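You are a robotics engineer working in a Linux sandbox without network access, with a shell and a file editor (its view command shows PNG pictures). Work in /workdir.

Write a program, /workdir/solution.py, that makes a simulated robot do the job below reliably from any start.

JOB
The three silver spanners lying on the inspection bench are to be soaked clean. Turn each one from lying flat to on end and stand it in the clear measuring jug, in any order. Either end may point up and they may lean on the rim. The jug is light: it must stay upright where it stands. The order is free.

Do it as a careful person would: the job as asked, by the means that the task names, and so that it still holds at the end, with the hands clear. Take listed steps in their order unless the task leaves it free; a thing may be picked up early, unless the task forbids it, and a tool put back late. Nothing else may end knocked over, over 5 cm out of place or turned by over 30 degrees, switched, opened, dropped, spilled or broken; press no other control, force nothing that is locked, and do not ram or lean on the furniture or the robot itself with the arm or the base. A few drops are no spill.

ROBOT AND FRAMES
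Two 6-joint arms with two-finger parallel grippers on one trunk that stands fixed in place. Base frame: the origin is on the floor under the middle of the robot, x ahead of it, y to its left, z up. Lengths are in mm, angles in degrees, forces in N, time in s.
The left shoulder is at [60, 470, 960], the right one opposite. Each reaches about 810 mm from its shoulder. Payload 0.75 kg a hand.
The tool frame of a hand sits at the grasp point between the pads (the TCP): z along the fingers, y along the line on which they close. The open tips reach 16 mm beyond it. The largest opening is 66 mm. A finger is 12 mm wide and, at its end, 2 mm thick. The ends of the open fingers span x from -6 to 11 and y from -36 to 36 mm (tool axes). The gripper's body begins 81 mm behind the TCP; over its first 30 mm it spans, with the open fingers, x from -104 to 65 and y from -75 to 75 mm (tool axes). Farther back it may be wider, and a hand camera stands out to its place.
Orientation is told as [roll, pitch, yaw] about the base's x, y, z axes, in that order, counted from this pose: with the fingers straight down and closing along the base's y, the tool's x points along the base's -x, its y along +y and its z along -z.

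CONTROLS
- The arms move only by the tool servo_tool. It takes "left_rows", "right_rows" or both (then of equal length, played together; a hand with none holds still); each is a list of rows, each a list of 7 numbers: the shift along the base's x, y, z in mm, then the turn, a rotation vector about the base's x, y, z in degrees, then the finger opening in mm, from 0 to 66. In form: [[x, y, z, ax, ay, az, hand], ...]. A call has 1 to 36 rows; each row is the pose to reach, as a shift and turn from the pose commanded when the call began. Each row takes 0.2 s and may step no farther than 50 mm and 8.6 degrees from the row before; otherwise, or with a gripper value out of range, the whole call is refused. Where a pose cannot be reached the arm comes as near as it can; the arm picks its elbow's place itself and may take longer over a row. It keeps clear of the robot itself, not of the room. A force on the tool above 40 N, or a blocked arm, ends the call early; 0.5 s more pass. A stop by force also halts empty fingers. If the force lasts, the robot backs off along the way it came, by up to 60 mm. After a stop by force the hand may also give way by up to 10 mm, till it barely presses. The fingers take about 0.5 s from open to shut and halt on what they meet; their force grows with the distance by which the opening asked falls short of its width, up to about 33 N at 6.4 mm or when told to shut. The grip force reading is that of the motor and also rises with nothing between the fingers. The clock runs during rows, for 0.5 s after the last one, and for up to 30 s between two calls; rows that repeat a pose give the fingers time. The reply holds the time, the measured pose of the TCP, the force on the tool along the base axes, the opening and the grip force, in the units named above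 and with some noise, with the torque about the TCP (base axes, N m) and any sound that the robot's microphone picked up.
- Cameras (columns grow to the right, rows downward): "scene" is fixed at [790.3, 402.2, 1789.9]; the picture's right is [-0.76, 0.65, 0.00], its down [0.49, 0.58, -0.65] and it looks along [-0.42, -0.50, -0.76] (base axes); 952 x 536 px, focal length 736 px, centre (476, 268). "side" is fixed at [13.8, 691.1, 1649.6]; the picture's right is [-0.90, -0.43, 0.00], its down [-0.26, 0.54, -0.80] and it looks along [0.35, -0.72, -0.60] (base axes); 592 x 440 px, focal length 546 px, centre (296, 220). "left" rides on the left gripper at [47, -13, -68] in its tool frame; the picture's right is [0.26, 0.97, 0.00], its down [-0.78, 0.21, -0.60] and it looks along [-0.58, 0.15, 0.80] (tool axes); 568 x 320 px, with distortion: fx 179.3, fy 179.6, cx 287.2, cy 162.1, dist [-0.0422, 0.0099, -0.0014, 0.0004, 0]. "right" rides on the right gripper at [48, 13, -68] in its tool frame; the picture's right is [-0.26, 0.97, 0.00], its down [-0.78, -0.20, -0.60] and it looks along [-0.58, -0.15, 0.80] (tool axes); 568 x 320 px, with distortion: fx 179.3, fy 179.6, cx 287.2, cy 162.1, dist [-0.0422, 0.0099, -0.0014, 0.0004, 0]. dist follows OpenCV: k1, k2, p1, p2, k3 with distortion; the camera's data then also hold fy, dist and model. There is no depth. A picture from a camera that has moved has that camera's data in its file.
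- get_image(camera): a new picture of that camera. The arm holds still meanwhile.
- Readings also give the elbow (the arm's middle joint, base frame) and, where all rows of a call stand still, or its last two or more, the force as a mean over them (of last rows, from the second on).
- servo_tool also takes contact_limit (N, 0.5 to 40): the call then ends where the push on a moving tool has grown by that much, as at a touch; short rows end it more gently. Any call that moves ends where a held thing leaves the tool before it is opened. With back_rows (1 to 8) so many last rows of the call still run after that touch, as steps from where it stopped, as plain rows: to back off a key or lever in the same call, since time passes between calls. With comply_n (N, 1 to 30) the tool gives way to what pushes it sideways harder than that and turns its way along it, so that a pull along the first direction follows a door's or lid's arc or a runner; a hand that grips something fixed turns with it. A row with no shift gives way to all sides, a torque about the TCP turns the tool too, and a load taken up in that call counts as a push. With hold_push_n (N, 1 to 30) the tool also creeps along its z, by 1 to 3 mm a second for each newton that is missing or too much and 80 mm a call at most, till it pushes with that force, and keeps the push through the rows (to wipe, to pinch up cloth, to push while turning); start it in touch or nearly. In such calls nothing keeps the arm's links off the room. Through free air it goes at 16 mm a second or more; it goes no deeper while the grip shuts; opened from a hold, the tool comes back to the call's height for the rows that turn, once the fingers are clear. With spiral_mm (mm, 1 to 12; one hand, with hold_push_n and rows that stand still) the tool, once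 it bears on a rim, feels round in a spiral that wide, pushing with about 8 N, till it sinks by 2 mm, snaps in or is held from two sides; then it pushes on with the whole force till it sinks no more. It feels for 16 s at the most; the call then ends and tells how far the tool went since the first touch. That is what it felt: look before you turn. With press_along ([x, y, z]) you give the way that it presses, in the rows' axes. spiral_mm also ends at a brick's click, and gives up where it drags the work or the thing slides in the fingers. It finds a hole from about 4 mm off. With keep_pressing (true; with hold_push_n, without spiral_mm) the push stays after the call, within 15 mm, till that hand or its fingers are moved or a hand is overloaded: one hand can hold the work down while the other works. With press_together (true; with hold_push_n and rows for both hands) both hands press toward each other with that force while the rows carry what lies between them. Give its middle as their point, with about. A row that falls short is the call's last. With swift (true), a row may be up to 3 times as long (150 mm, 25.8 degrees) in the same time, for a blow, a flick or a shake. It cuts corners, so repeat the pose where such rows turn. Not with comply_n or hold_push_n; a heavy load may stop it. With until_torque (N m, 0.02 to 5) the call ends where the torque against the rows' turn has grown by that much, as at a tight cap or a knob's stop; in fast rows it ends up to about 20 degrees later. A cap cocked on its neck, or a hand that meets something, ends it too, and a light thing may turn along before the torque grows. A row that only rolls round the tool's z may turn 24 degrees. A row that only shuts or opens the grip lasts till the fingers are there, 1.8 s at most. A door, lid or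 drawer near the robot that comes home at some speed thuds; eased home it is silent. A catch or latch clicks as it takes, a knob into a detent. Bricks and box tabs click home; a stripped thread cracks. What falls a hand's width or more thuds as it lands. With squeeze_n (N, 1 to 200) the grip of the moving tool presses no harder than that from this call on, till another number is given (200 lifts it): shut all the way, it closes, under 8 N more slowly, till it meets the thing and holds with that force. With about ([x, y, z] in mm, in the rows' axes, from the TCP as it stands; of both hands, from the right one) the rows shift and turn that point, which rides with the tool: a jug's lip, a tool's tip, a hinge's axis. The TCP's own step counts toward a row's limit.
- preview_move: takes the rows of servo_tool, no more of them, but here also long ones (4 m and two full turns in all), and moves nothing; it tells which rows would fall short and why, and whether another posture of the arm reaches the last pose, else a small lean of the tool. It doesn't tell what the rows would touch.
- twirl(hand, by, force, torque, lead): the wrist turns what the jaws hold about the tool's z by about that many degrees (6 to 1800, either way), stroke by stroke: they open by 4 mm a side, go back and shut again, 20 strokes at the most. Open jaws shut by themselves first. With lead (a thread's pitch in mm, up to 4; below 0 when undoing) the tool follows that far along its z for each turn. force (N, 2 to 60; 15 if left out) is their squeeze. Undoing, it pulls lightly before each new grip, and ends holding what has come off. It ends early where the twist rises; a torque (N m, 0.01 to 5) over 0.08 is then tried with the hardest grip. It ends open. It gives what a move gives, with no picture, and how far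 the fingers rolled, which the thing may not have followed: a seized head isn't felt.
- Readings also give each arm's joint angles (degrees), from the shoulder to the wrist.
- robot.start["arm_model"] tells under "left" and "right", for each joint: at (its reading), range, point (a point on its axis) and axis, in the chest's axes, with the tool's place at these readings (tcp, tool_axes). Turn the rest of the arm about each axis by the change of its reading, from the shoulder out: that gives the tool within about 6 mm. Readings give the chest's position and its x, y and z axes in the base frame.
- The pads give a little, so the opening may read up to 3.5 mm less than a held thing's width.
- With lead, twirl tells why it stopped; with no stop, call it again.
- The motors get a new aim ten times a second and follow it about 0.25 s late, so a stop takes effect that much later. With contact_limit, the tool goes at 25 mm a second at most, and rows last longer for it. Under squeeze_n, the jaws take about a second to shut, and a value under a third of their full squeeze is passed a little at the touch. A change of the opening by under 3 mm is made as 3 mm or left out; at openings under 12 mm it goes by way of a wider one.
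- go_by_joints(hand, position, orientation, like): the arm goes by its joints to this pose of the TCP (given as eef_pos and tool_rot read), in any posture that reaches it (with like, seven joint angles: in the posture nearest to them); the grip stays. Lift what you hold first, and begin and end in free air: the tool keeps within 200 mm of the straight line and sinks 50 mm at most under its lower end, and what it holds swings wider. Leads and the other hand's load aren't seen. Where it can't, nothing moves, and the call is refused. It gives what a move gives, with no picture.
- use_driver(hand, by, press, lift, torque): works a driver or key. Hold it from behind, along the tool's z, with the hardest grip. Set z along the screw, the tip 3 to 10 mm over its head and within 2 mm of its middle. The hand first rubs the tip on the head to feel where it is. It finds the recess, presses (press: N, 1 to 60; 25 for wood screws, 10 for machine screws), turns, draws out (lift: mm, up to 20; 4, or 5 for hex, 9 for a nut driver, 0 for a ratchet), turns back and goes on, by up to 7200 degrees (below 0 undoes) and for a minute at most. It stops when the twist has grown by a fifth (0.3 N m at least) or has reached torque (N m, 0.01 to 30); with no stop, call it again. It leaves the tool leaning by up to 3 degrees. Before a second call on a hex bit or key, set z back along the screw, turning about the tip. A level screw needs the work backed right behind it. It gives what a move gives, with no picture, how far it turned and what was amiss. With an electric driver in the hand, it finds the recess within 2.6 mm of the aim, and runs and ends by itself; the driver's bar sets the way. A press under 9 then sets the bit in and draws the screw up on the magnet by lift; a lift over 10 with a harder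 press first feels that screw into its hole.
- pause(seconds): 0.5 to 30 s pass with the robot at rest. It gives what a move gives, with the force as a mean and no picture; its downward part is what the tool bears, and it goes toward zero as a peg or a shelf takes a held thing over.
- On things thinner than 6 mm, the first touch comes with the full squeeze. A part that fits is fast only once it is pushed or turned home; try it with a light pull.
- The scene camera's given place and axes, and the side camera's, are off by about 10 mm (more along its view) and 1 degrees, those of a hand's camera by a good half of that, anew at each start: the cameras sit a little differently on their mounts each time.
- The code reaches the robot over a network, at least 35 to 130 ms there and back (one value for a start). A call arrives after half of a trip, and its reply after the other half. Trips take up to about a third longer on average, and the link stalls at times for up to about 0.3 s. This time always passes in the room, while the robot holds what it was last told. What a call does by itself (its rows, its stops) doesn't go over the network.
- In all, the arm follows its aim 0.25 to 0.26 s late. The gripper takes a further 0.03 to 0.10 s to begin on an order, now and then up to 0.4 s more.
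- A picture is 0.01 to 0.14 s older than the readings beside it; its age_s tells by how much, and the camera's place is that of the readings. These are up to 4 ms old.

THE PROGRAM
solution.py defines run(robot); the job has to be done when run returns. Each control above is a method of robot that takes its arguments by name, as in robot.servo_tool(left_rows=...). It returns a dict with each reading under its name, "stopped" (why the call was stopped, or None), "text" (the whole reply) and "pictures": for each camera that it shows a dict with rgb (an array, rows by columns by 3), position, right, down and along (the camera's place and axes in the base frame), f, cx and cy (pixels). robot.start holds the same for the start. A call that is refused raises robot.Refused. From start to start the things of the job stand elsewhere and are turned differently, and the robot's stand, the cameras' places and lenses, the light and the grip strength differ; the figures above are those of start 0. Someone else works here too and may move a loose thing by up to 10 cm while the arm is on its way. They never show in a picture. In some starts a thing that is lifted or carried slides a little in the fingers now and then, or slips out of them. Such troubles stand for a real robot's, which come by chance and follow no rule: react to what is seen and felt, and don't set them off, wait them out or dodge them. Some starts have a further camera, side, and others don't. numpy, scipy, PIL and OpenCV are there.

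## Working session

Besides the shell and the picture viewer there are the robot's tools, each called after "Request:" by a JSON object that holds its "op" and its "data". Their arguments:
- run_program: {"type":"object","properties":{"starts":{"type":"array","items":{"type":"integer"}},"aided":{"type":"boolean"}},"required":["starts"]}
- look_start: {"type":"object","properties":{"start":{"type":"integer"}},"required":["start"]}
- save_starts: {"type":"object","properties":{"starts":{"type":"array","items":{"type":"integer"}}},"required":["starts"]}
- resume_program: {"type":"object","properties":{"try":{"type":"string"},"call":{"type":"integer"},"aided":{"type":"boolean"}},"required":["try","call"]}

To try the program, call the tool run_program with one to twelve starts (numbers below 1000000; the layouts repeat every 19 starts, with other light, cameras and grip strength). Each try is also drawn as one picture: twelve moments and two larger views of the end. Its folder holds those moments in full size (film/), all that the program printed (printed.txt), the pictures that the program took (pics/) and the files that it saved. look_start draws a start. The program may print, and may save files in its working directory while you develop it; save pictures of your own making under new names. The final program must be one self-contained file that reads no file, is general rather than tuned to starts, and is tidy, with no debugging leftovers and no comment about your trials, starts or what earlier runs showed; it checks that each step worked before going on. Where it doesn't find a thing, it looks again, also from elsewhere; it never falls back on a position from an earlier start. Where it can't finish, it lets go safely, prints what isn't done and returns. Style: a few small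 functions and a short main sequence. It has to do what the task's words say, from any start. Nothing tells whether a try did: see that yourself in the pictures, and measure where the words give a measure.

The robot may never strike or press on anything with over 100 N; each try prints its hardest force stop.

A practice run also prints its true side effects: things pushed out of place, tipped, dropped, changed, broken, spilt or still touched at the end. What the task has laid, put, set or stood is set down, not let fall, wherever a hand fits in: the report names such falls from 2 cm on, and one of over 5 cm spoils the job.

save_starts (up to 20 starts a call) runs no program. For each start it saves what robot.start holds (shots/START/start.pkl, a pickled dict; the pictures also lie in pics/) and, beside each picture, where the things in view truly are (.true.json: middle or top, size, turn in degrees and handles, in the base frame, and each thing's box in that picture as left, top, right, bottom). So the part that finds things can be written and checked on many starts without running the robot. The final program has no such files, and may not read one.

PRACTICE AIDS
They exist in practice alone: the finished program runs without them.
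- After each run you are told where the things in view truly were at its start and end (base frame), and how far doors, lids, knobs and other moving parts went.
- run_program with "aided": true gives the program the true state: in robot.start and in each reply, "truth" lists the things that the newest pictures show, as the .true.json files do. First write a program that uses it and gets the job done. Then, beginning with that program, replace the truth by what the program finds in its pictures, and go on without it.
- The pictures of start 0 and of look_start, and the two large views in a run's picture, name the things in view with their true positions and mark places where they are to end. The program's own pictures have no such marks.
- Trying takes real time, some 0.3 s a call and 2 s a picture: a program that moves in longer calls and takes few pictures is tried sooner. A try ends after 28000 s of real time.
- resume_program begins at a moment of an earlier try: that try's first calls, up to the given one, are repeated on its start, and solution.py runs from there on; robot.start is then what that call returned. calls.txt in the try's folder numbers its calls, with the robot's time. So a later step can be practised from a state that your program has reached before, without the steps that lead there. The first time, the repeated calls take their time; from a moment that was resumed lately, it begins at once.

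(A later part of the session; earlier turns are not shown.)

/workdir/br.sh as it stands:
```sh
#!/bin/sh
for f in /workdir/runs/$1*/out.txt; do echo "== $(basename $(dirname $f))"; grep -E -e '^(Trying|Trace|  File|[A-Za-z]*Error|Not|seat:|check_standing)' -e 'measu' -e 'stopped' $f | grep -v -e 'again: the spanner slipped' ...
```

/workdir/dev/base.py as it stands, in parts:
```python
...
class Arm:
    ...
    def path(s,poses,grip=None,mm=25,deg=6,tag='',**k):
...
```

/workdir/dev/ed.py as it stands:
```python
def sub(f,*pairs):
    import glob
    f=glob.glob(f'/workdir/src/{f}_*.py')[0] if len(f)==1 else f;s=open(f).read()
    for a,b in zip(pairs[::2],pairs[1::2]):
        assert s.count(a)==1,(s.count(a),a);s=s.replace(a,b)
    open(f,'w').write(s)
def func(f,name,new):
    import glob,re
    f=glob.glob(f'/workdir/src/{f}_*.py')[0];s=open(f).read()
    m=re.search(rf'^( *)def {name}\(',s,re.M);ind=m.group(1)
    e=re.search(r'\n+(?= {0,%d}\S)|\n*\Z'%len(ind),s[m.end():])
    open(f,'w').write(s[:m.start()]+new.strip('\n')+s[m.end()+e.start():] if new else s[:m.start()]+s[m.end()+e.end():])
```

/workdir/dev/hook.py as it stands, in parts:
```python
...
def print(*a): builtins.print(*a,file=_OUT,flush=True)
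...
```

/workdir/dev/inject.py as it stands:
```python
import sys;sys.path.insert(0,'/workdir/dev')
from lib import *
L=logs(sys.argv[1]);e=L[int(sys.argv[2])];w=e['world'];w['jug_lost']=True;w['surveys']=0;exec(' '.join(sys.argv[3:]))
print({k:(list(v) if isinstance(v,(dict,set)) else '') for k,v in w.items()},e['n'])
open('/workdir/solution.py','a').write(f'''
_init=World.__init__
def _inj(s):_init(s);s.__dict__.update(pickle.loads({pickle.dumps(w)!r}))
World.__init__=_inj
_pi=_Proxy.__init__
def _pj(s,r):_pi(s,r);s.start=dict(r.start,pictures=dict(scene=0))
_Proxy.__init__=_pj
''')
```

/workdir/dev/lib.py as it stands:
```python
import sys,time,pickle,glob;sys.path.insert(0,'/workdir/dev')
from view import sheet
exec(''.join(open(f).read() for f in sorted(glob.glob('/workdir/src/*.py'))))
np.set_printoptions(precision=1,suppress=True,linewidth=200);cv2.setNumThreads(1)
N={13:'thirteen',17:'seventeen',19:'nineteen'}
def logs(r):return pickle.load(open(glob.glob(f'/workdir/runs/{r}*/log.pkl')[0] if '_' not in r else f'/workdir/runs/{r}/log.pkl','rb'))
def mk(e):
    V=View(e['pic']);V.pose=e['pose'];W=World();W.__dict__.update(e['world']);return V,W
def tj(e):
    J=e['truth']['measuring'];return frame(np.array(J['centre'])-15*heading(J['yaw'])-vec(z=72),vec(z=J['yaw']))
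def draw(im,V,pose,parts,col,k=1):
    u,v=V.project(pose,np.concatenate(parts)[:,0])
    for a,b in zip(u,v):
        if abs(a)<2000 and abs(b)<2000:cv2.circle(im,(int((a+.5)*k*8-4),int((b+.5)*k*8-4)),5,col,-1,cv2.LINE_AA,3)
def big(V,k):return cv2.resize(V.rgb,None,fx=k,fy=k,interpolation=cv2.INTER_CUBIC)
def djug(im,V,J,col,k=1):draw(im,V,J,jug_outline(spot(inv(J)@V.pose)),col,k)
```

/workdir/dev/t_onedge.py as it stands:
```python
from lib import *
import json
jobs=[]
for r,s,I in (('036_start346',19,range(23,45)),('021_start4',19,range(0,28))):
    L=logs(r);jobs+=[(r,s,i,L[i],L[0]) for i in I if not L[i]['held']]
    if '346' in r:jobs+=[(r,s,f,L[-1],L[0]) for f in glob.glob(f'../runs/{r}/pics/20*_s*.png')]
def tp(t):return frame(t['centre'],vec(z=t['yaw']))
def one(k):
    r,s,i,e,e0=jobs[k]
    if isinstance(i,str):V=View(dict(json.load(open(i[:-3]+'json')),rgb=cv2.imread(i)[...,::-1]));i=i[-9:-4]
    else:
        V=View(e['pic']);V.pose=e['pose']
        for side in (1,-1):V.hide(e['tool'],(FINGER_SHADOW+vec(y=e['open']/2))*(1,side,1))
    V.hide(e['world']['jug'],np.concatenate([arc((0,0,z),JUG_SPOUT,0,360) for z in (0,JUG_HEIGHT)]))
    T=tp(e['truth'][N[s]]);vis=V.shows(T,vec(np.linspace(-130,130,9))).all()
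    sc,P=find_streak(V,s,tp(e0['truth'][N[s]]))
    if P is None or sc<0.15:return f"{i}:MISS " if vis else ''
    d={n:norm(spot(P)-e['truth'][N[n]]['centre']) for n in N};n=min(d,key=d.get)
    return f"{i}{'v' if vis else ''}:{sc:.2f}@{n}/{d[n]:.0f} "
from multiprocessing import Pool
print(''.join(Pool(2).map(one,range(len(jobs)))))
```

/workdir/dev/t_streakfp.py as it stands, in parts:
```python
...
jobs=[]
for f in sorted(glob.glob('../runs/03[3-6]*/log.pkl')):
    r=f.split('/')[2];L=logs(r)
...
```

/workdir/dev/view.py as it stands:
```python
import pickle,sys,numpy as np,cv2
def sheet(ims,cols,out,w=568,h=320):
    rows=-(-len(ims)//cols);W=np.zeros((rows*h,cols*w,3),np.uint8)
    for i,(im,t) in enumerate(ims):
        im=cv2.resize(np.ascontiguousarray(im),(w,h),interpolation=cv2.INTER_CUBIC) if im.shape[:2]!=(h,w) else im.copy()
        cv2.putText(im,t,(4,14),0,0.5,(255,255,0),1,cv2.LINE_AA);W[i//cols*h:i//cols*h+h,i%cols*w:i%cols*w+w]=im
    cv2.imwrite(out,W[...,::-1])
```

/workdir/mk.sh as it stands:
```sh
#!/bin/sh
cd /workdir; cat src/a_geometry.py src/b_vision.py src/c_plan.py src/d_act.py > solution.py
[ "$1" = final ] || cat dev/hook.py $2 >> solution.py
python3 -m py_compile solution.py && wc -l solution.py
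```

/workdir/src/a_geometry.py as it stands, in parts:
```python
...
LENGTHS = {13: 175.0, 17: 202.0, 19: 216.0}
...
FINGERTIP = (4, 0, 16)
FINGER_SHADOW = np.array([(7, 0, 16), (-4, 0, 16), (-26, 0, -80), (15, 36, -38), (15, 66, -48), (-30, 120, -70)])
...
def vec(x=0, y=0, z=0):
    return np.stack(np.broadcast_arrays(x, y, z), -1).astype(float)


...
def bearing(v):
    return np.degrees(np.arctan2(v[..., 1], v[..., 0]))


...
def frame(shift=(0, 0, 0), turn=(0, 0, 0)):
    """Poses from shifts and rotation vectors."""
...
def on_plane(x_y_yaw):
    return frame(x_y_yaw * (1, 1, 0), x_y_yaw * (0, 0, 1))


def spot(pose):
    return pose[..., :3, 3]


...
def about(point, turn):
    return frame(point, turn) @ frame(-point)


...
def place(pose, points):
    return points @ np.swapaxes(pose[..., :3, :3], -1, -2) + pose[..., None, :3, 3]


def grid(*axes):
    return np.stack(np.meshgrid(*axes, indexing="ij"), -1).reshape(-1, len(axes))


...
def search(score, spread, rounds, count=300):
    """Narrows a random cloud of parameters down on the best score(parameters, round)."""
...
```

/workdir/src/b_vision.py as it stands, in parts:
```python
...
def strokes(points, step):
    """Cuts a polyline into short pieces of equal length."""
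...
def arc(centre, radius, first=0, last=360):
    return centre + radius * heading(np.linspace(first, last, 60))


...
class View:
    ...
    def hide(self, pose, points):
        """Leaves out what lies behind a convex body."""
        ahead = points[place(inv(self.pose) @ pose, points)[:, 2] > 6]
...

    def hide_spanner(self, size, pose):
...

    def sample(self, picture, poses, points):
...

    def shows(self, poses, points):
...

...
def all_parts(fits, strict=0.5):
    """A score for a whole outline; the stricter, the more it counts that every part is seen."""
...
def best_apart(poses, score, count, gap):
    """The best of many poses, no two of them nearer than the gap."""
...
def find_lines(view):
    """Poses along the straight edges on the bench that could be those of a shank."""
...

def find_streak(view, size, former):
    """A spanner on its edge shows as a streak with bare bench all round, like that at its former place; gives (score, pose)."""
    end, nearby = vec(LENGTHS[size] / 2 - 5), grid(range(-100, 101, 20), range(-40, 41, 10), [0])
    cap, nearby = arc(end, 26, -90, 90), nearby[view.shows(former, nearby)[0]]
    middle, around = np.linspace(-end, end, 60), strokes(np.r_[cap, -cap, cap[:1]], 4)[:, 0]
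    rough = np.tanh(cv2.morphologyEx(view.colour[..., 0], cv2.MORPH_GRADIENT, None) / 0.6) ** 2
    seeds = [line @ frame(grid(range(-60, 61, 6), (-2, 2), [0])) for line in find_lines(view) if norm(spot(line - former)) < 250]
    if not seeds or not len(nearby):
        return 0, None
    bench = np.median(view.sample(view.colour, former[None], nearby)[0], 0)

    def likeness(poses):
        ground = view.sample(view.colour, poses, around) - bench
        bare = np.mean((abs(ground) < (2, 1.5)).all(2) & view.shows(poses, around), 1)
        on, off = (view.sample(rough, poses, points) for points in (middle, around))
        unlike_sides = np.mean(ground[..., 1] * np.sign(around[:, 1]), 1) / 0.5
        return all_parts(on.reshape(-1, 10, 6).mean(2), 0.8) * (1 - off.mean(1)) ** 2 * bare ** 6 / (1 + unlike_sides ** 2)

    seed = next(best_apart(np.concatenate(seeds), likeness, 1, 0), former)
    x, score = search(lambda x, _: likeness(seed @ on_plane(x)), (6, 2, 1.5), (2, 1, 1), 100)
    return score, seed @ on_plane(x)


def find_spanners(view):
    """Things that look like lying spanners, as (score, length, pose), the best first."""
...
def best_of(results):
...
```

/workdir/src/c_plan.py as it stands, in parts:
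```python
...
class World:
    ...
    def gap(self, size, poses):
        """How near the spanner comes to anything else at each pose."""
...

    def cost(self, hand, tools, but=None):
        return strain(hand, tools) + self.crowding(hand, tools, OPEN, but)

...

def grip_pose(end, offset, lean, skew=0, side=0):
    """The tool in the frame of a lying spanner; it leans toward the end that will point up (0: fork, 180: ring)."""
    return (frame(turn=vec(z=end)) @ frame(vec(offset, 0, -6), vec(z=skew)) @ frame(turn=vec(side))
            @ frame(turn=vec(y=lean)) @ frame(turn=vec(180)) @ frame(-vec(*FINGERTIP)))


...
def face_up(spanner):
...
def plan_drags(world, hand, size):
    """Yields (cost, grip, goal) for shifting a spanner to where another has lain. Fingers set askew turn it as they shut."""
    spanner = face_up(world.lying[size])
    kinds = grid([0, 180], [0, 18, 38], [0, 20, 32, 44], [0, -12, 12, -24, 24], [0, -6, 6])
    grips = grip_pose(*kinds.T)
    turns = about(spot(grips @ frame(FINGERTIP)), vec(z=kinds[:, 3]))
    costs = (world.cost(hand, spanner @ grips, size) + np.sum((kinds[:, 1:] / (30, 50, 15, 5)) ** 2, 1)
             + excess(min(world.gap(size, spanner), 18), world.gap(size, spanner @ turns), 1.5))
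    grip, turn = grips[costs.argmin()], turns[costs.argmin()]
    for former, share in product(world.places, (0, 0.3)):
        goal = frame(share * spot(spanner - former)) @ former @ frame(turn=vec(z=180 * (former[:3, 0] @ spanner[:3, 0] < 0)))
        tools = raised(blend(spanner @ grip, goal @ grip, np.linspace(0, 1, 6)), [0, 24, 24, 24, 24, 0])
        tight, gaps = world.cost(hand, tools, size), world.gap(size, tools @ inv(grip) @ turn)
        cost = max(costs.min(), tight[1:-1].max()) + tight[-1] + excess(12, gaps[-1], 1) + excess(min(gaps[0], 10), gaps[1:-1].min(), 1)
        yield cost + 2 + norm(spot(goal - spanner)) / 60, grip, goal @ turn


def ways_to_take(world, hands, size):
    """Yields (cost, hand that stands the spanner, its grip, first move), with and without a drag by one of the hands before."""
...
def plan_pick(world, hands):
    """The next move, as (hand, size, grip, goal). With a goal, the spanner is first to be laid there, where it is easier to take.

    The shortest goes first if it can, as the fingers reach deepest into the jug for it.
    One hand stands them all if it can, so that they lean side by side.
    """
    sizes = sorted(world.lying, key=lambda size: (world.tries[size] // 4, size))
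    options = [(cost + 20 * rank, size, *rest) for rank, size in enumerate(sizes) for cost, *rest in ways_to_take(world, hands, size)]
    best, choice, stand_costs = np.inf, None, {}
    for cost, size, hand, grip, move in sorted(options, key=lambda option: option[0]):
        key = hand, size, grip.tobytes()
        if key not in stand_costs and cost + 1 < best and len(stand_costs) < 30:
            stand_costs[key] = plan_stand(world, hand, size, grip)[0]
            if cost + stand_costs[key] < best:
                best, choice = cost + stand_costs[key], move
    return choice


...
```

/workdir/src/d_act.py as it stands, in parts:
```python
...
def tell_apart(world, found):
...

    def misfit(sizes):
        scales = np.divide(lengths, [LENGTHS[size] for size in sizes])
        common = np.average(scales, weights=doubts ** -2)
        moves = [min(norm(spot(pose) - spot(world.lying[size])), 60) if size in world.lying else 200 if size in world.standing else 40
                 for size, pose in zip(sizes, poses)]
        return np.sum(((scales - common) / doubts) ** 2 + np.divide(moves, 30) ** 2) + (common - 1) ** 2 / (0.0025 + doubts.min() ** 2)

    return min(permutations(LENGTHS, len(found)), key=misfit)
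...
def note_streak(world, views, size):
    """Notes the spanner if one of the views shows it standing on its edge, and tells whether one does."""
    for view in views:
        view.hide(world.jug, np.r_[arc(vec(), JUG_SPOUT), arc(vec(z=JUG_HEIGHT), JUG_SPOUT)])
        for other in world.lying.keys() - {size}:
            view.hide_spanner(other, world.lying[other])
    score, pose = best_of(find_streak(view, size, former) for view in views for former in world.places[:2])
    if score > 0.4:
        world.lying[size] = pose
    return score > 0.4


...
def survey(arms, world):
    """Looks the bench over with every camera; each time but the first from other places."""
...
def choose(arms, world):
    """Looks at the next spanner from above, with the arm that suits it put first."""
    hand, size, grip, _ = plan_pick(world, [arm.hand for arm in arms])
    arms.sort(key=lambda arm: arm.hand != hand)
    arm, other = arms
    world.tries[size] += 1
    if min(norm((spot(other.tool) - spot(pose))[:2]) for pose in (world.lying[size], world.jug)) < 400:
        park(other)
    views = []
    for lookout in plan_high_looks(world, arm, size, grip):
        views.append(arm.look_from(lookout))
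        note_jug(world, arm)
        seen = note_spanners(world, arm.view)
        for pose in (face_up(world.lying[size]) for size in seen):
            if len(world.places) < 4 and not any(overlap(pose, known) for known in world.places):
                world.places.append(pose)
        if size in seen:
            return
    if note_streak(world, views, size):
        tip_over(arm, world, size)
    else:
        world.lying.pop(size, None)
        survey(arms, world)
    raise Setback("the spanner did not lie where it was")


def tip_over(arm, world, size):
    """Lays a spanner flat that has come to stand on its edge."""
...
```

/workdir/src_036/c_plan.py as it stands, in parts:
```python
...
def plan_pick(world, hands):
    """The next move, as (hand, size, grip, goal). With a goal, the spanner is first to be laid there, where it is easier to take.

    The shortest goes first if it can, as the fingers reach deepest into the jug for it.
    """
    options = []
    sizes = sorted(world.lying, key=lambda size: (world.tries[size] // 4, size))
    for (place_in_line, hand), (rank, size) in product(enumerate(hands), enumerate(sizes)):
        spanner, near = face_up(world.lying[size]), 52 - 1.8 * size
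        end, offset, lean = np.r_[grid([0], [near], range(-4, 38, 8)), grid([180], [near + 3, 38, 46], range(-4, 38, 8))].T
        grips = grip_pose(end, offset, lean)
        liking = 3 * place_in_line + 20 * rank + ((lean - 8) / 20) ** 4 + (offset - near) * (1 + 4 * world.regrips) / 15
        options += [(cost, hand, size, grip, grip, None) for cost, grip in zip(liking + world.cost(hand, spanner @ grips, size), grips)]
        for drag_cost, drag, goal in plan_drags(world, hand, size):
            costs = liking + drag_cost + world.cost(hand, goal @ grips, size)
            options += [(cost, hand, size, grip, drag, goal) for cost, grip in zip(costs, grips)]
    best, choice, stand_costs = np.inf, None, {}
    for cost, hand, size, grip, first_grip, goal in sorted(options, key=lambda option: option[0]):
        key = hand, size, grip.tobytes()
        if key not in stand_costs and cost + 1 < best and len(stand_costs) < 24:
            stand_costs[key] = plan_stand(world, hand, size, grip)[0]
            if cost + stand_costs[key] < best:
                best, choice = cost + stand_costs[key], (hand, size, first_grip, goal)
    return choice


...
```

```bash
cd /workdir; grep -E "^(plan_pick|Trying|note_spanners|fit_from_near|fit_astride|straddle|note_grip|look: view)|thirt|tip_over" runs/041_start352/out.txt | sed -E 's/ \([0-9.]+s\)//; s/ +/ /g; s/\[ /[/g; s/^look: view ([0-9]+) .*/v\1/; s/; the commanded pose is now the measured one//' | awk '/^v[0-9]+$/{printf "%s ",$0;next}{print}' | cut -c1-210 | head -90
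```

```text
v0 v1 note_spanners: 1.05/205 0.91/180 0.82/221 -> 17:[-11.6 -10.5 1. ] y-90 13:[-10. -13.7 2. ] y-90 19:[-8.8 -9.9 1. ] y-90
plan_pick: left 13 tip[-46. 0. -6.] lean20 az180 side0 
v2 note_spanners: 0.97/208 0.90/180 0.89/216 -> 17:[3.3 1.7 1. ] y-88 13:[1.2 -1.8 2. ] y-88 19:[3.5 4.1 1. ] y-89
plan_pick: left 13 tip[-46. 0. -6.] lean20 az180 side0 
v3 fit_astride: 0.30 [10.5 0.4 -4.7]
fit_astride: 0.30 [10.4 -0.2 5.1]
fit_astride: 0.20 [-7.1 -1.3 -3.1]
fit_astride: 0.18 [-9.2 -3.1 -1.9]
fit_from_near: 0.89 shift [-6.6 -1. -2.1] turn [-1.7 0.3 -1.2] err [-0.2 4.7 -0.1]
 #11 36s straddle/reach l n2 d[2 -12 -16 -11 0 -1 42] p[319 104 902] F[6 -8 2] o42.0 [thirt [337 107 864] y-90 t1 z-2]
 #12 37s straddle/reach l n1 d[0 -2 9 -1 -1 -1 42] p[318 104 901] F[6 -8 -3] o42.0 [thirt [344 129 864] y-90 t1 z-2]
 #17 43s grasp/straddle l n5 d[0 0 -19 0 0 0 42] p[319 101 881] F[0 1 13] o41.9 [thirt [345 128 864] y-90 t1 z-2]
v4 fit_astride: 0.07 [-11.7 15.2 -0.9]
Trying again: the spanner is not between the fingers as planned
 #19 46s next_step/withdraw l n9 d[0 2 65 -7 -5 0 42] p[315 105 924] F[10 -14 -1] o42.0 [thirt [344 129 864] y-90 t1 z-2]
plan_pick: left 13 tip[-46. 0. -6.] lean20 az180 side0 
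v5 note_spanners: 0.93/203 0.90/212 -> 17:[4.6 5. 1. ] y-87 19:[5.3 5.9 1. ] y-89
v6 note_spanners: 0.82/221 0.80/209 -> 19:[10.7 14. 1. ] y-86 17:[13.3 8.5 1. ] y-87
v7 note_spanners: 0.97/202 0.78/215 -> 17:[3.3 11.6 1. ] y-88 19:[1.6 15. 1. ] y-91
 #31 73s tip_over/travel l n10 d[154 -114 -196 -25 28 15 42] p[296 -2 949] F[0 0 5] o42.0 
 #32 75s tip_over/set_jaws l n2 d[0 0 0 0 0 0 66] p[295 -2 948] F[-1 1 0] o66.0 
 #33 78s tip_over/reach l n13 d[3 1 -62 5 3 -2 66] p[299 3 884] F[-9 15 -1] o66.0 
 #34 80s tip_over/reach l n2 d[-1 -4 3 0 0 0 66] p[300 -1 886] F[-9 17 -1] o66.0 
 #35 87s tip_over/pinch l n12 d[0 0 0 0 0 0 0] p[302 -4 877] F[1 -1 6] o26.0 
 #36 89s tip_over/roll_over l n6 d[9 1 5 -3 35 0 0] p[308 -2 877] F[-15 17 0] o0.0 
 #37 90s tip_over/roll_over l n1 d[4 -2 5 -2 -1 -2 0] p[311 -4 882] F[-17 19 0] o0.0 
 #38 92s tip_over/set_jaws l n2 d[0 0 0 0 0 0 42] p[309 -4 884] F[2 -3 4] o40.9 
Trying again: the spanner did not lie where it was
plan_pick: left 13 tip[28.6 0. -6. ] lean28 az0 side0 
v8 note_spanners: 0.96/177 -> 13:[0.9 3. 2. ] y-88
plan_pick: left 13 tip[18. 0. -6.] lean-0 az0 side-6 drag to [328.3 73.3 866. ]
v9 fit_astride: 0.24 [-1.7 0.1 -3.4]
fit_astride: 0.18 [-4.8 -2.6 2.9]
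fit_astride: 0.23 [-0.6 -0.4 -2.8]
fit_astride: 0.23 [-0.5 0.4 2.9]
fit_from_near: 0.88 shift [2.7 -2.7 3.1] turn [0.9 0.6 0.1] err [-1.8 0.3 5.1]
v10 fit_astride: 0.28 [0.1 1.4 -2.7]
straddle: [1.1 0.5]
 #56 136s grasp/pinch l n12 d[0 0 0 0 0 0 0] p[341 114 878] F[-4 5 10] o13.1 [thirt [342 129 864] y-90 t1 z-2]
 #57 137s next_step/lay_down l n3 d[0 0 18 0 0 0 0] p[340 117 880] F[-6 8 -5] o13.1 [thirt [340 132 866] y-90 t1 z0]
 #58 138s next_step/lay_down l n2 d[2 -4 16 -1 -1 0 0] p[341 114 885] F[-1 0 -9] o13.1 [thirt [342 129 871] y-90 t1 z5]
 #59 139s next_step/lay_down l n2 d[0 0 11 -1 -1 0 0] p[342 113 896] F[1 0 -9] o13.2 [thirt [342 128 881] y-90 t5 z15]
 #60 141s lay_down/reach l n8 d[-13 -55 4 0 6 1 0] p[332 59 917] F[-9 16 -3] o13.2 [thirt [332 73 902] y-89 t2 z35]
 #61 142s lay_down/reach l n3 d[-3 -1 -17 2 2 0 0] p[328 57 901] F[-8 15 -2] o13.2 [thirt [327 72 887] y-89 t1 z21]
 #62 145s lay_down/seat l n8 d[1 1 -31 0 0 0 0] p[329 54 878] F[1 -2 10] o13.2 [thirt [329 69 864] y-89 t1 z-2]
 #63 145s lay_down/seat l n1 d[0 0 9 0 0 0 0] p[329 55 878] F[-4 7 0] o13.2 [thirt [328 70 864] y-89 t1 z-2]
plan_pick: left 13 tip[-46. 0. -6.] lean20 az180 side0 
v11 note_spanners: 0.90/215 0.87/207 0.77/170 -> 19:[5.8 11.2 1. ] y-88 17:[4.3 6.9 1. ] y-87 13:[5.1 2.4 2. ] y-87
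plan_pick: left 13 tip[-46. 0. -6.] lean20 az180 side0 
v12 fit_astride: 0.29 [2.6 0.8 -12.1]
fit_astride: 0.29 [2.5 -0.6 11.9]
fit_astride: 0.15 [-2.2 1.2 10. ]
fit_astride: 0.14 [-2. -2.8 -6.7]
fit_from_near: 0.95 shift [3.9 -4.9 -1.4] turn [3.2 0.1 -1.7] err [0.5 -1.9 0.6]
v13 fit_astride: 0.22 [8.4 0.7 -12.6]
straddle: [-6.7 0.6]
 #80 191s grasp/pinch l n12 d[0 0 0 0 0 0 0] p[326 116 877] F[-2 0 11] o11.8 [thirt [330 69 864] y-88 t1 z-2]
 #81 193s next_step/withdraw l n9 d[1 0 70 -7 -6 -1 0] p[329 118 926] F[10 -11 -4] o11.7 [thirt [333 70 916] y-88 t6 z47]
 #82 194s next_step/withdraw l n3 d[-2 -2 20 -2 -1 0 0] p[328 117 946] F[6 -7 -6] o11.7 [thirt [332 70 937] y-89 t8 z64]
 #83 197s next_step/line_up l n6 d[0 0 60 -6 -5 0 0] p[326 117 1004] F[0 -1 1] o0.0 stopped in row 6 (left hand): the held thing left the tool [thirt [363 104 868] y-71 t174 z-1]
Trying again: the spanner slipped out
plan_pick: left 13 tip[-46. 0. -6.] lean20 az180 side0 
v14 note_spanners: 0.95/215 0.77/207 -> 19:[3.9 11.9 1. ] y-88 17:[6.6 7.5 1. ] y-86F
v15 note_spanners: 0.93/208 0.69/196 -> 19:[6.4 3.2 1. ] y-91 17:[-13.7 50.6 1. ] y-71
v16 note_spanners: 0.81/221 0.74/191 -> 19:[11.2 14.8 1. ] y-87 17:[-6.9 56.6 1. ] y-69
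 #94 226s tip_over/travel l n12 d[135 -224 -200 10 26 4 42] p[296 9 945] F[-9 17 -3] o41.9 
 #95 227s tip_over/set_jaws l n2 d[0 0 0 0 0 0 66] p[298 8 944] F[-8 17 -3] o65.9 
 #96 230s tip_over/reach l n12 d[0 -1 -58 6 3 -1 66] p[296 9 886] F[-8 18 -1] o65.9 
 #97 238s tip_over/pinch l n12 d[0 0 0 0 0 0 0] p[303 7 877] F[2 -1 3] o23.4 
 #98 240s tip_over/roll_over l n6 d[-9 0 5 1 -35 0 0] p[290 6 880] F[1 -6 4] o0.0 
 #99 241s tip_over/set_jaws l n2 d[0 0 0 0 0 0 42] p[303 7 891] F[8 -4 10] o40.1 
Trying again: the spanner did not lie where it was
plan_pick: left 13 tip[28.6 0. -6. ] lean28 az0 side0 
v17 note_spanners: 0.71/180 -> 17:[-12.7 57.5 1. ] y-66F
v18 note_spanners: 0.81/219 0.76/209 -> 19:[4.5 6.8 1. ] y-88 17:[5.4 4.4 1. ] y-87
v19 note_spanners: 0.91/247 0.65/215 0.61/226 -> 19:[31.6 -22.7 1. ] y-84 17:[28.1 -22.8 1. ] y-86
v20 v21 note_spanners: 0.80/218 0.67/205 -> 19:[-8.2 -9.5 1. ] y-91 17:[-7.6 -10.1 1. ] y-88F
note_spanners: 1.09/214 0.77/201 0.65/179 -> 19:[-5. -6.5 1. ] y-90 17:[-0.9 -6.3 1. ] y-89F 13:[-0.6 -8.2 -2. ] y-70F
Trying again: the spanner did not lie where it was
plan_pick: left 19 tip[-46. 0. -6.] lean12 az180 side0 
v22 note_spanners: 0.87/222 0.79/203 0.62/180 -> 19:[7.1 7.8 1. ] y-88 17:[5.7 6.9 1. ] y-88 13:[5.7 -0.6 -2. ] y-67F
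plan_pick: left 19 tip[-46. 0. -6.] lean4 az180 side0 
v23 fit_astride: 0.23 [3. 3.8 -5.8]
fit_astride: 0.22 [3. -4.2 7.6]
fit_astride: 0.16 [-3. -4.1 2.1]
fit_astride: 0.15 [2.4 -3.1 -1. ]
fit_from_near: 0.75 shift [4.1 -3.1 2.5] turn [0.1 -0.2 -1.4] err [4.2 3.6 3.5]
v24 fit_astride: 0.26 [7. -3.7 -3.6]
straddle: [-4.2 1.1]
note_grip: v25 0.24 tip[-51.7 0.5 -6.3] lean7 az-179 side-0 true [-2.3 -1.9 0.7]
```

```bash
cd /workdir; grep -E "^(plan_pick|Trying|note_spanners|fit_from_near|straddle|look: view)|thirt|tip_over" runs/041_start352/out.txt | sed -E 's/ \([0-9.]+s\)//; s/ +/ /g; s/\[ /[/g; s/^look: view ([0-9]+) .*/v\1/; s/; the commanded pose is now the measured one//' | awk '/^v[0-9]+$/{printf "%s ",$0;next}{print}' | cut -c1-210 | sed -n '/^v24/,$p' | head -60
cd dev; cat > /tmp/t.py <<'EOF'
import sys;sys.path.insert(0,'/workdir/dev')
from lib import *
ims=[]
L=logs('041_start352')
for i in (5,6,7,14,15,16):
    e=L[i];V,W=mk(e);im=big(V,1).copy()
    for side in (1,-1):V.hide(e['tool'],(FINGER_SHADOW+vec(y=e['open']/2))*(1,side,1))
    W=mk(L[i+1])[1] if i not in(7,16) else W
    note_streak(W,[V],13)
    sc,P=best_of(find_streak(V,13,F) for F in W.places[:2])
    cap=arc(vec(82),26,-90,90)
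    if P is not None:draw(im,V,P,[strokes(np.r_[cap,-cap,cap[:1]],8)],(255,0,0))
    ims.append((im,f'{i} {sc:.2f}'))
sheet(ims,3,'/tmp/s.png',568,320)
EOF
python3 /tmp/t.py
```

```text
v24 straddle: [-4.2 1.1]
v25 v26 v27 v28 v29 plan_pick: left 13 tip[-46. 0. -6.] lean28 az180 side0 
v30 note_spanners: 0.77/206 0.71/191 0.62/220 -> 17:[12.9 7.5 1. ] y-88 13:[13.7 5.3 -2. ] y-66F
plan_pick: left 17 tip[-46. 0. -6.] lean20 az180 side0 
v31 fit_from_near: 0.48 shift [3.8 -10.1 -3.6] turn [2. 0.2 -2.1] err [2.9 3.4 -2.6]
Trying again: the spanner has moved
plan_pick: right 17 tip[38. 0. -6.] lean44 az-12 side0 drag to [451.4 53.4 866. ]
v32 note_spanners: -> 
v33 note_spanners: 0.95/204 -> 17:[6.2 -5.6 1. ] y-96
plan_pick: right 17 tip[38. 0. -6.] lean20 az0 side0 drag to [321.2 48.2 866. ]
v34 fit_from_near: 0.58 shift [3.6 -1.8 -5.6] turn [-0.5 -1.6 3.1] err [4. -8.9 -4.6]
v35 straddle: [4.9 1.5]
 #190 451s grasp/pinch r n12 d[0 0 0 0 0 0 0] p[383 3 876] F[-2 -1 5] o19.2 [seven [382 51 865] y-89 t1 z-2] [thirt [364 105 868] y-71 t174 z-1]
 #191 452s next_step/lay_down r n3 d[0 0 18 0 0 0 0] p[380 -2 876] F[-7 -8 -4] o19.2 [seven [379 46 865] y-89 t1 z-2] [thirt [361 100 869] y-72 t174 z-1]
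 #192 453s next_step/lay_down r n3 d[3 5 18 2 -1 0 0] p[382 1 882] F[-3 -4 -8] o19.2 [seven [382 49 868] y-89 t2 z0] [thirt [365 103 870] y-72 t175 z-1]
 #193 454s next_step/lay_down r n2 d[0 2 12 1 -1 0 0] p[385 4 890] F[7 9 -5] o20.2 [seven [385 51 869] y-90 t2 z0] [thirt [367 105 870] y-71 t176 z0]
 #194 455s lay_down/reach r n8 d[-62 0 10 -1 0 6 0] p[384 6 899] F[-3 -2 1] o0.0 stopped in row 1 (right hand): the held thing left the tool [seven [385 51 865] y-90 t1 z-2] [thirt [367 105 868] y-71 t174 z-1]
Trying again: the spanner slipped out
plan_pick: right 17 tip[38. 0. -6.] lean20 az0 side0 drag to [321.2 48.2 866. ]
v36 note_spanners: 0.93/203 0.62/189 -> 17:[7.4 -6. 1. ] y-94 13:[15.1 -12. -2. ] y-73F
plan_pick: right 13 tip[38. 0. -6.] lean32 az-24 side0 drag to [360.4 129.2 866. ]
v37 fit_from_near: 0.68 shift [-13.4 -8.2 2.7] turn [-1.6 -1.2 0.3] err [3.4 -1.5 0.7]
v38 straddle: [-1.2 -1.6]
 #209 492s grasp/pinch r n12 d[0 0 0 0 0 0 0] p[377 64 875] F[-4 -4 6] o17.5 [seven [375 54 865] y-99 t1 z-2] [thirt [370 108 869] y-84 t173 z0]
Trying again: the fingers missed the shank
plan_pick: right 17 tip[38. 0. -6.] lean44 az0 side0 drag to [321.2 48.2 866. ]
v39 note_spanners: -> 
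v40 note_spanners: -> 
v41 note_spanners: 0.73/245 -> 
v42 v43 note_spanners: 0.70/208 -> 17:[-11. -12.4 1. ] y-97
Trying again: the spanner did not lie where it was
plan_pick: right 17 tip[38. 0. -6.] lean20 az0 side0 drag to [321.2 48.2 866. ]
v44 note_spanners: 0.90/205 -> 17:[10.3 -8.3 1. ] y-104
plan_pick: right 17 tip[38. 0. -6.] lean32 az0 side0 drag to [321.2 48.2 866. ]
v45 fit_from_near: 0.57 shift [3.5 -7.3 0.4] turn [0.9 -0.1 2.2] err [2.3 -10. 1.4]
v46 straddle: [4.8 2. ]
 #247 570s next_step/lay_down r n3 d[0 0 18 0 0 0 0] p[366 0 876] F[-4 -3 -4] o19.7 [seven [374 51 865] y-98 t1 z-2] [thirt [367 106 869] y-84 t172 z-1]
 #248 572s next_step/lay_down r n3 d[2 3 18 1 -1 0 0] p[366 0 878] F[3 5 -8] o19.7 [thirt [366 105 870] y-84 t174 z-1]
 #249 573s next_step/lay_down r n2 d[2 3 15 2 -1 0 0] p[369 3 893] F[5 5 -7] o19.7 [seven [377 54 876] y-98 t6 z0] [thirt [369 109 875] y-83 t172 z-1]
 #250 574s lay_down/reach r n6 d[-46 -3 7 0 0 14 0] p[329 3 909] F[12 16 -6] o19.6 [seven [326 54 886] y-85 t12 z0] [thirt [307 106 881] y-72 t169 z-1]
 #251 575s lay_down/reach r n2 d[-5 -3 -9 -1 0 0 0] p[321 0 903] F[10 13 -4] o19.6 [seven [317 51 882] y-84 t10 z0] [thirt [165 97 234] y109 t60 z-704]
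 #252 578s lay_down/seat r n9 d[2 0 -33 0 0 0 0] p[322 3 891] F[2 2 5] o19.5 [seven [319 55 874] y-84 t5 z-1] [thirt [112 214 48] y76 t147 z-864]
plan_pick: left 17 tip[-46. 0. -6.] lean20 az180 side0 
v47 note_spanners: 0.94/194 -> 17:[10.2 11.9 1. ] y-82
plan_pick: left 17 tip[-46. 0. -6.] lean20 az180 side0 
v48 fit_from_near: 0.73 shift [5.8 -8. -4.4] turn [-0.5 1. -1.5] err [3. 5.1 -3.4]
v49 straddle: [-8.5 2.7]
v50 v51 v52 v53 v54 plan_pick: left 13 tip[-18. 0. -6.] lean-0 az180 side0 drag to [321.2 48.2 866. ]
v55 note_spanners: -> 
v56 note_spanners: 0.62/218 -> 
v57 note_spanners: -> 
 #312 710s tip_over/travel l n13 d[-22 -127 -206 7 -1 -64 42] p[297 31 960] F[1 -3 6] o41.9 
 #314 713s tip_over/set_jaws l n2 d[0 0 0 0 0 0 66] p[297 23 940] F[0 -1 0] o65.9 
 #315 716s tip_over/reach l n11 d[1 -1 -54 7 3 0 66] p[295 22 887] F[-10 18 -1] o65.9 
 #316 719s tip_over/pinch l n12 d[0 0 0 0 0 0 0] p[294 17 877] F[-4 3 8] o0.0 
 #317 721s tip_over/roll_over l n6 d[-9 -1 5 2 -35 0 0] p[289 17 880] F[1 -2 4] o0.0 
 #318 722s tip_over/set_jaws l n2 d[0 0 0 0 0 0 42] p[303 18 891] F[7 3 9] o40.1 
Trying again: the spanner did not lie where it was
plan_pick: left 13 tip[-46. 0. -6.] lean28 az180 side0 
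v58 note_spanners: -> 
```

View /tmp/s.png

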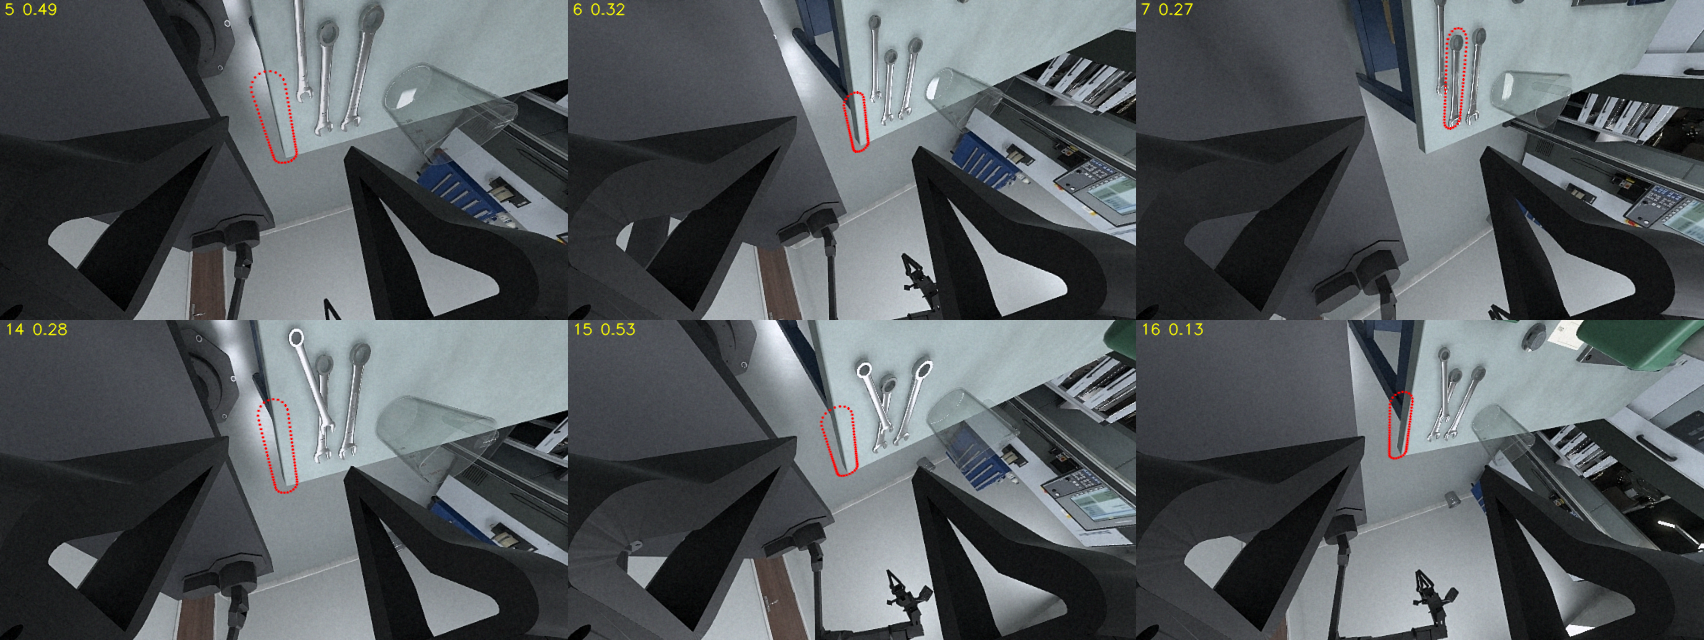

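```bash
cd /workdir/dev; export OMP_NUM_THREADS=1 OPENBLAS_NUM_THREADS=1
cat > /tmp/e.py <<'EOF'
import sys;sys.path.insert(0,'/workdir/dev')
from ed import *
func('b','find_streak','''
def find_streak(view, size, former):
    """A spanner on its edge shows as a streak with bare bench all round, like that at its former place; gives (score, pose)."""
    end, nearby = vec(LENGTHS[size] / 2 - 5), grid(range(-100, 101, 20), range(-40, 41, 10), [0])
    cap, beyond, nearby = arc(end, 26, -90, 90), end + vec(np.arange(22, 35, 3)), nearby[view.shows(former, nearby)[0]]
    middle, around = np.linspace(-end, end, 60), strokes(np.r_[cap, -cap, cap[:1]], 4)[:, 0]
    rough = np.tanh(cv2.morphologyEx(view.colour[..., 0], cv2.MORPH_GRADIENT, None) / 0.6) ** 2
    seeds = [line @ frame(grid(range(-60, 61, 6), (-2, 2), [0])) for line in find_lines(view) if norm(spot(line - former)) < 250]
    if not seeds or not len(nearby):
        return 0, None
    bench = np.median(view.sample(view.colour, former[None], nearby)[0], 0)

    def likeness(poses):
        ground = (view.sample(view.colour, poses, around) - bench) / (2, 1.5)
        bare = np.mean((abs(ground) < 1).all(2) & view.shows(poses, around), 1)
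        unlike_sides = norm(np.mean(ground * np.sign(around[:, 1:2]), 1), axis=1) / 0.3
        on, *off = (view.sample(rough, poses, points) for points in (middle, around, beyond, -beyond))
        calm = np.prod([1 - part.mean(1) for part in off], 0)
        return all_parts(on.reshape(-1, 10, 6).mean(2), 0.8) * calm * bare ** 6 / (1 + unlike_sides ** 2)

    seed = next(best_apart(np.concatenate(seeds), likeness, 1, 0), former)
    x, score = search(lambda x, _: likeness(seed @ on_plane(x)), (6, 2, 1.5), (2, 1, 1), 100)
    return score, seed @ on_plane(x)
''')
sub('d','''    if note_streak(world, views, size):
        tip_over(arm, world, size)
    else:
        world.lying.pop(size, None)
        survey(arms, world)
''','''    world.lying.pop(size, None)
    survey(arms, world)
    if size in world.dropped - world.lying.keys() and note_streak(world, views, size):
        tip_over(arm, world, size)
''',
'''        moves = [min(norm(spot(pose) - spot(world.lying[size])), 60) if size in world.lying else 200 if size in world.standing else 40
                 for size, pose in zip(sizes, poses)]
        return np.sum(((scales - common) / doubts) ** 2 + np.divide(moves, 30) ** 2) + (common - 1) ** 2 / (0.0025 + doubts.min() ** 2)
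''','''        scatter = np.sum(((scales - common) / doubts) ** 2) + (common - 1) ** 2 / (0.0025 + doubts.min() ** 2)
        return scatter + sum(map(surprise, sizes, poses))
''','''    def misfit(sizes):''','''    def surprise(size, pose):
        if size in world.dropped:
            return 0.5
        if size in world.lying:
            return min(norm(spot(pose - world.lying[size])) / 30, 2) ** 2
        return 44 if size in world.standing else 1.8

    def misfit(sizes):''')
sub('c','def grip_pose(end, offset, lean, skew=0, side=0):','def grip_pose(end, offset, lean, skew=0, side=0, off_centre=0):',
'frame(vec(offset, 0, -6), vec(z=skew))','frame(vec(offset, off_centre, -6), vec(z=skew))',
'''    spanner = face_up(world.lying[size])
    kinds = grid([0, 180], [0, 18, 38], [0, 20, 32, 44], [0, -12, 12, -24, 24], [0, -6, 6])
    grips = grip_pose(*kinds.T)
    turns = about(spot(grips @ frame(FINGERTIP)), vec(z=kinds[:, 3]))
    costs = (world.cost(hand, spanner @ grips, size) + np.sum((kinds[:, 1:] / (30, 50, 15, 5)) ** 2, 1)
''','''    spanner = face_up(world.lying[size])
    kinds = grid([0, 180], [0, 18, 38], [0, 20, 32, 44], [0, -12, 12, -24, 24], [0, -6, 6], [0])
    if world.gap(size, spanner) < 15:
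        kinds = np.r_[kinds, grid([0, 180], range(-52, 53, 13), [0, 20, 40], [0, -15, 15], [0], [-9, 9])]
    grips = grip_pose(*kinds.T)
    turns = grips @ inv(grip_pose(*(kinds * (1, 1, 1, 0, 1, 0)).T))
    costs = (world.cost(hand, spanner @ grips, size) + np.sum((kinds[:, 1:] / (30, 50, 15, 5, 6)) ** 2, 1)
''',
'''    sizes = sorted(world.lying, key=lambda size: (world.tries[size] // 4, size))
''','''    sizes = [size for size in world.lying if not world.pinned(size)] or world.lying
    sizes = sorted(sizes, key=lambda size: (world.tries[size] // 4, size))
''',
'''    def cost(self, hand, tools, but=None):''','''    def pinned(self, size):
        """Whether a dropped spanner lies across this one, and there is still hope to lift it off."""
        lines = {n: place(pose, vec(np.linspace(-0.45, 0.45, 30) * LENGTHS[n])) for n, pose in self.lying.items()}
        return any(norm(lines[size][:, None] - lines[other], axis=2).min() < 18 and self.tries[other] < 8
                   for other in self.dropped & lines.keys() - {size})

    def cost(self, hand, tools, but=None):''')
EOF
python3 /tmp/e.py; python3 t_onedge.py; sed -i 's/03\[3-6\]\*/0[34][136]*/' t_streakfp.py;  python3 t_streakfp.py | sed 's/np.float[0-9]*//g'
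cat > /tmp/t.py <<'EOF'
import sys;sys.path.insert(0,'/workdir/dev')
from lib import *
L=logs('041_start352')
def _g(G):return f"tip{place(G,np.array([FINGERTIP]))[0]} lean{np.degrees(np.arcsin(G[2,0]*np.sign(G[2,2]))):.0f} az{bearing(G[:3,0]):.0f} side{np.degrees(G[2,1]):.0f}"
for i in (23,31,37):
    W=mk(L[i])[1]
    for H in (['left','right'],['right','left']):
        t=time.time();h,n,G,goal=plan_pick(W,H);print(i,[W.pinned(s) for s in W.lying],h,n,_g(G),goal is not None and spot(goal),W.cost(h,face_up(W.lying[n])@G[None],n),f'{time.time()-t:.1f}')
EOF
python3 /tmp/t.py
```

```text
23v:0.44@19/18 24v:0.49@19/14 42v:0.16@19/42 43v:0.37@19/19 scenev:0.55@19/16 scenev:0.60@19/17 _side:0.66@19/17 0:0.40@19/37 2:0.69@17/16 8:0.67@17/8 9:0.72@17/3 10:0.63@17/25 11:0.20@17/4 25v:0.40@13/20 26:0.32@13/17 
585 false [((0.78), 36, 'rt5/2/13'), ((0.46), 35, '342/21/19'), ((0.42), 42, '342/21/13'), ((0.33), 999, '343/scene/13'), ((0.32), 41, '352/44/19'), ((0.3), 999, '343/scene/13'), ((0.29), 999, '343/scene/19'), ((0.24), 999, '343/scene/19'), ((0.24), 56, '352/44/13'), ((0.17), 999, '324/_side/13'), ((0.17), 999, '358/_side/13'), ((0.17), 999, '358/scene/19'), ((0.16), 75, '352/41/19'), ((0.16), 999, '321/scene/19')]
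true single [0.12, 0.38, 0.52, 0.59]
23 [False, True, False] left 19 tip[-46.   0.  -6.] lean4 az180 side0 False [2.6] 2.9
23 [False, True, False] left 19 tip[-46.   0.  -6.] lean4 az180 side0 False [2.6] 2.5
31 [True, False] left 13 tip[-52.  -9.  -6.] lean20 az180 side0 [328.8  66.1 866. ] [0.2] 4.7
31 [True, False] left 13 tip[-52.  -9.  -6.] lean20 az180 side0 [328.8  66.1 866. ] [0.2] 4.5
37 [True, True] right 17 tip[52. -9. -6.] lean20 az0 side0 [333.5  46.8 866. ] [0.] 6.7
37 [True, True] right 17 tip[52. -9. -6.] lean20 az0 side0 [333.5  46.8 866. ] [0.] 7.1
```

```bash
cd /workdir; export OMP_NUM_THREADS=1 OPENBLAS_NUM_THREADS=1
cat > /tmp/e.py <<'EOF'
import sys;sys.path.insert(0,'/workdir/dev')
from ed import *
sub('c','''    sizes = [size for size in world.lying if not world.pinned(size)] or world.lying
    sizes = sorted(sizes, key=lambda size: (world.tries[size] // 4, size))
    options = [(cost + 20 * rank, size, *rest) for rank, size in enumerate(sizes) for cost, *rest in ways_to_take(world, hands, size)]
''','''    options = []
    for rank, size in enumerate(sorted(world.lying, key=lambda size: (world.tries[size] // 4, size))):
        waiting = 20 * rank + 500 * world.pinned(size)
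        options += [(cost + waiting, size, *rest) for cost, *rest in ways_to_take(world, hands, size)]
''')
sub('d','''    if score > 0.4:
        world.lying[size] = pose
    return score > 0.4
''','''    if score > 0.33:
        world.lying[size] = pose
    return size in world.lying
''','''        for other in world.lying.keys() - {size}:
            view.hide_spanner(other, world.lying[other])''','''        for other in world.lying.items():
            view.hide_spanner(*other)''',
'''    """Notes the spanner if one of the views''','''    """Notes a lost spanner if one of the views''')
EOF
python3 /tmp/e.py; ./mk.sh; python3 dev/inject.py 041_start352 14 >/dev/null; sed -n 82,84p runs/041_start352/calls.txt
```

```text
1357 solution.py
82 194.5 s servo_tool
83 196.9 s servo_tool
84 198.1 s servo_tool
```

Request:
{"op": "resume_program", "data": {"try": "041_start352", "call": 83, "aided": true}}

```text
start 352: the program ran to its end; ended at 704 s after 268 calls; force stops 0; side effects: none; picture: runs/042_start352/film.png
truly, at the start (base frame, mm): nineteen millimetre spanner middle [440.0, 50.0, 865.0], turned -90.0 degrees; measuring jug middle [565.0, 10.0, 932.0], turned 0.0 degrees; seventeen millimetre spanner middle [380.0, 50.0, 865.0], turned -90.0 degrees; thirteen millimetre spanner middle [320.0, 50.0, 864.0], turned -90.0 degrees; press ram middle [410.0, 300.0, 1052.0], slid to -0.0 (shut 0.0, open 60.0); press lever middle [452.0, 356.0, 1180.0], turned to -0.0 degrees (shut 0.0, open 100.0); steel end plug middle [550.0, 220.0, 871.0], turned -90.0 degrees
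truly, at the end (base frame, mm): nineteen millimetre spanner middle [563.0, -18.0, 967.0], turned 155.0 degrees; measuring jug middle [564.0, 10.0, 932.0], turned -1.0 degrees; seventeen millimetre spanner middle [570.0, 15.0, 951.0], turned 154.0 degrees; thirteen millimetre spanner middle [569.0, 8.0, 942.0], turned 124.0 degrees; press lever middle [452.0, 356.0, 1180.0], turned to -0.0 degrees (shut 0.0, open 100.0); press ram middle [410.0, 300.0, 1052.0], slid to -0.0 (shut 0.0, open 60.0); oil can middle [410.0, 600.0, 953.0], turned -15.0 degrees
truly, parts that move: press ram slides from 0 (shut) to 60 (open) mm: -0 at the start, -0 to -0 on the way, -0 at the end; press lever turns from 0 (shut) to 100 (open) degrees: -0 at the start, -0 to -0 on the way, -0 at the end; jaw drawer slides from 0 (shut) to 380 (open) mm: 0 at the start, 0 to 0 on the way, 0 at the end
```

```bash
cd /workdir; ./br.sh 042; cat > tr.sh <<'EOF'
#!/bin/sh
grep -E "^(plan_pick|Trying|note_spanners|fit_from_near|straddle|look: view)${2:+|$2}" /workdir/runs/$1/out.txt | sed -E 's/ \([0-9.]+s\)//; s/ +/ /g; s/\[ /[/g; s/^look: view ([0-9]+) .*/v\1/; s/; the commanded pose is now the measured one//; s/ shift.*err/ err/' | awk '/^v[0-9]+$/{printf "%s ",$0;next}{print}' | uniq | cut -c1-210
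EOF
chmod +x tr.sh; ./tr.sh 042_start352 | head -40
```

```text
== 042_start352
!spanner did not lie where it was;seat high -6 true 4.0;fs 13:3; #113 next_step/withdraw SLIP [seven [380 52 865] y-90 t1 z-2];!spanner is not between the fingers as planned;seat high -5 true 2.0; #179 withdraw/set_jaws [measu [565 11 933] y0 t1 z-1]; #180 stand/withdraw [measu [564 10 932] y-1 t0 z0];fs 13:3 17:3;seat high -3 true 2.0;fs 13:3 17:3 19:7;
v0 v1 note_spanners: 0.84/224 0.61/207 -> 19:[-9.7 -11.7 1. ] y-90 17:[-13. -11.4 1. ] y-89
plan_pick: left 13 tip[0. 0. -6.] lean-0 az180 side6 drag to [321.2 48.2 866. ]
v2 note_spanners: 0.81/198 -> 17:[3.3 3.7 1. ] y-87
v3 note_spanners: 0.81/218 0.81/199 -> 19:[5.6 6.4 1. ] y-90 17:[10. 1.4 1. ] y-91
v4 note_spanners: 0.86/217 0.83/202 -> 19:[0.5 18.3 1. ] y-90 17:[2.1 15. 1. ] y-89
v5 v6 note_spanners: 0.78/219 0.69/206 -> 19:[-9.2 -8.7 1. ] y-90 17:[-8.1 -10.9 1. ] y-88F
note_spanners: -> 
Trying again: the spanner did not lie where it was
plan_pick: left 17 tip[-46. 0. -6.] lean20 az180 side0 
v7 note_spanners: 0.93/219 0.81/181 0.76/208 -> 19:[5.7 12.5 1. ] y-88 13:[7.2 1.8 -2. ] y-68F 17:[6.9 10.5 1. ] y-88
plan_pick: left 13 tip[-52. -9. -6.] lean20 az180 side0 drag to [326.9 65.1 866. ]
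v8 fit_from_near: 0.68 err [3. -5.4 -3.6]
v9 straddle: [3.7 1.2]
plan_pick: left 13 tip[-46. 0. -6.] lean20 az180 side0 
v10 note_spanners: 0.93/204 0.81/176 -> 17:[5.2 3.2 1. ] y-88 13:[7. 3.4 2. ] y-85F
plan_pick: left 13 tip[-46. 0. -6.] lean20 az180 side0 
v11 fit_from_near: 0.88 err [0.7 6.2 4.7]
v12 straddle: [-9.8 -0.2]
v13 v14 v15 v16 v17 plan_pick: left 17 tip[-46. 0. -6.] lean20 az180 side0 
v18 note_spanners: 0.98/217 0.98/199 -> 19:[7.7 8.2 1. ] y-88 17:[6.5 4.9 1. ] y-88
plan_pick: left 17 tip[-46. 0. -6.] lean20 az180 side0 
v19 fit_from_near: 0.73 err [-0.9 6.8 3.3]
v20 straddle: [-11. 2.3]
v21 straddle: [-0.1 -3.2]
Trying again: the spanner slipped out
plan_pick: left 17 tip[-46. 0. -6.] lean20 az180 side0 
v22 note_spanners: 0.95/205 0.94/216 -> 17:[4.7 6.1 1. ] y-87 19:[5.1 11.4 1. ] y-88
plan_pick: left 17 tip[-46. 0. -6.] lean20 az180 side0 
v23 fit_from_near: 0.79 err [-0.6 6.8 2. ]
v24 Trying again: the spanner is not between the fingers as planned
plan_pick: left 17 tip[-46. 0. -6.] lean20 az180 side0 
v25 note_spanners: 1.00/217 0.86/204 -> 19:[4.5 10.3 1. ] y-87 17:[5.4 6.3 1. ] y-87
plan_pick: left 17 tip[-46. 0. -6.] lean20 az180 side0 
v26 fit_from_near: 0.79 err [-0.2 6.5 2.4]
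v27 straddle: [-12.2 1.1]
v28 straddle: [-0.4 2.1]
v29 v30 v31 v32 v33 plan_pick: left 19 tip[0. 0. -6.] lean20 az178 side6 drag to [401.7 54.3 866. ]
v34 note_spanners: 0.94/222 -> 19:[2.7 4.4 1. ] y-89
plan_pick: left 19 tip[0. 0. -6.] lean20 az-170 side6 drag to [401.1 52.5 866. ]
v35 fit_from_near: 0.73 err [-1.2 2.4 3.1]
```

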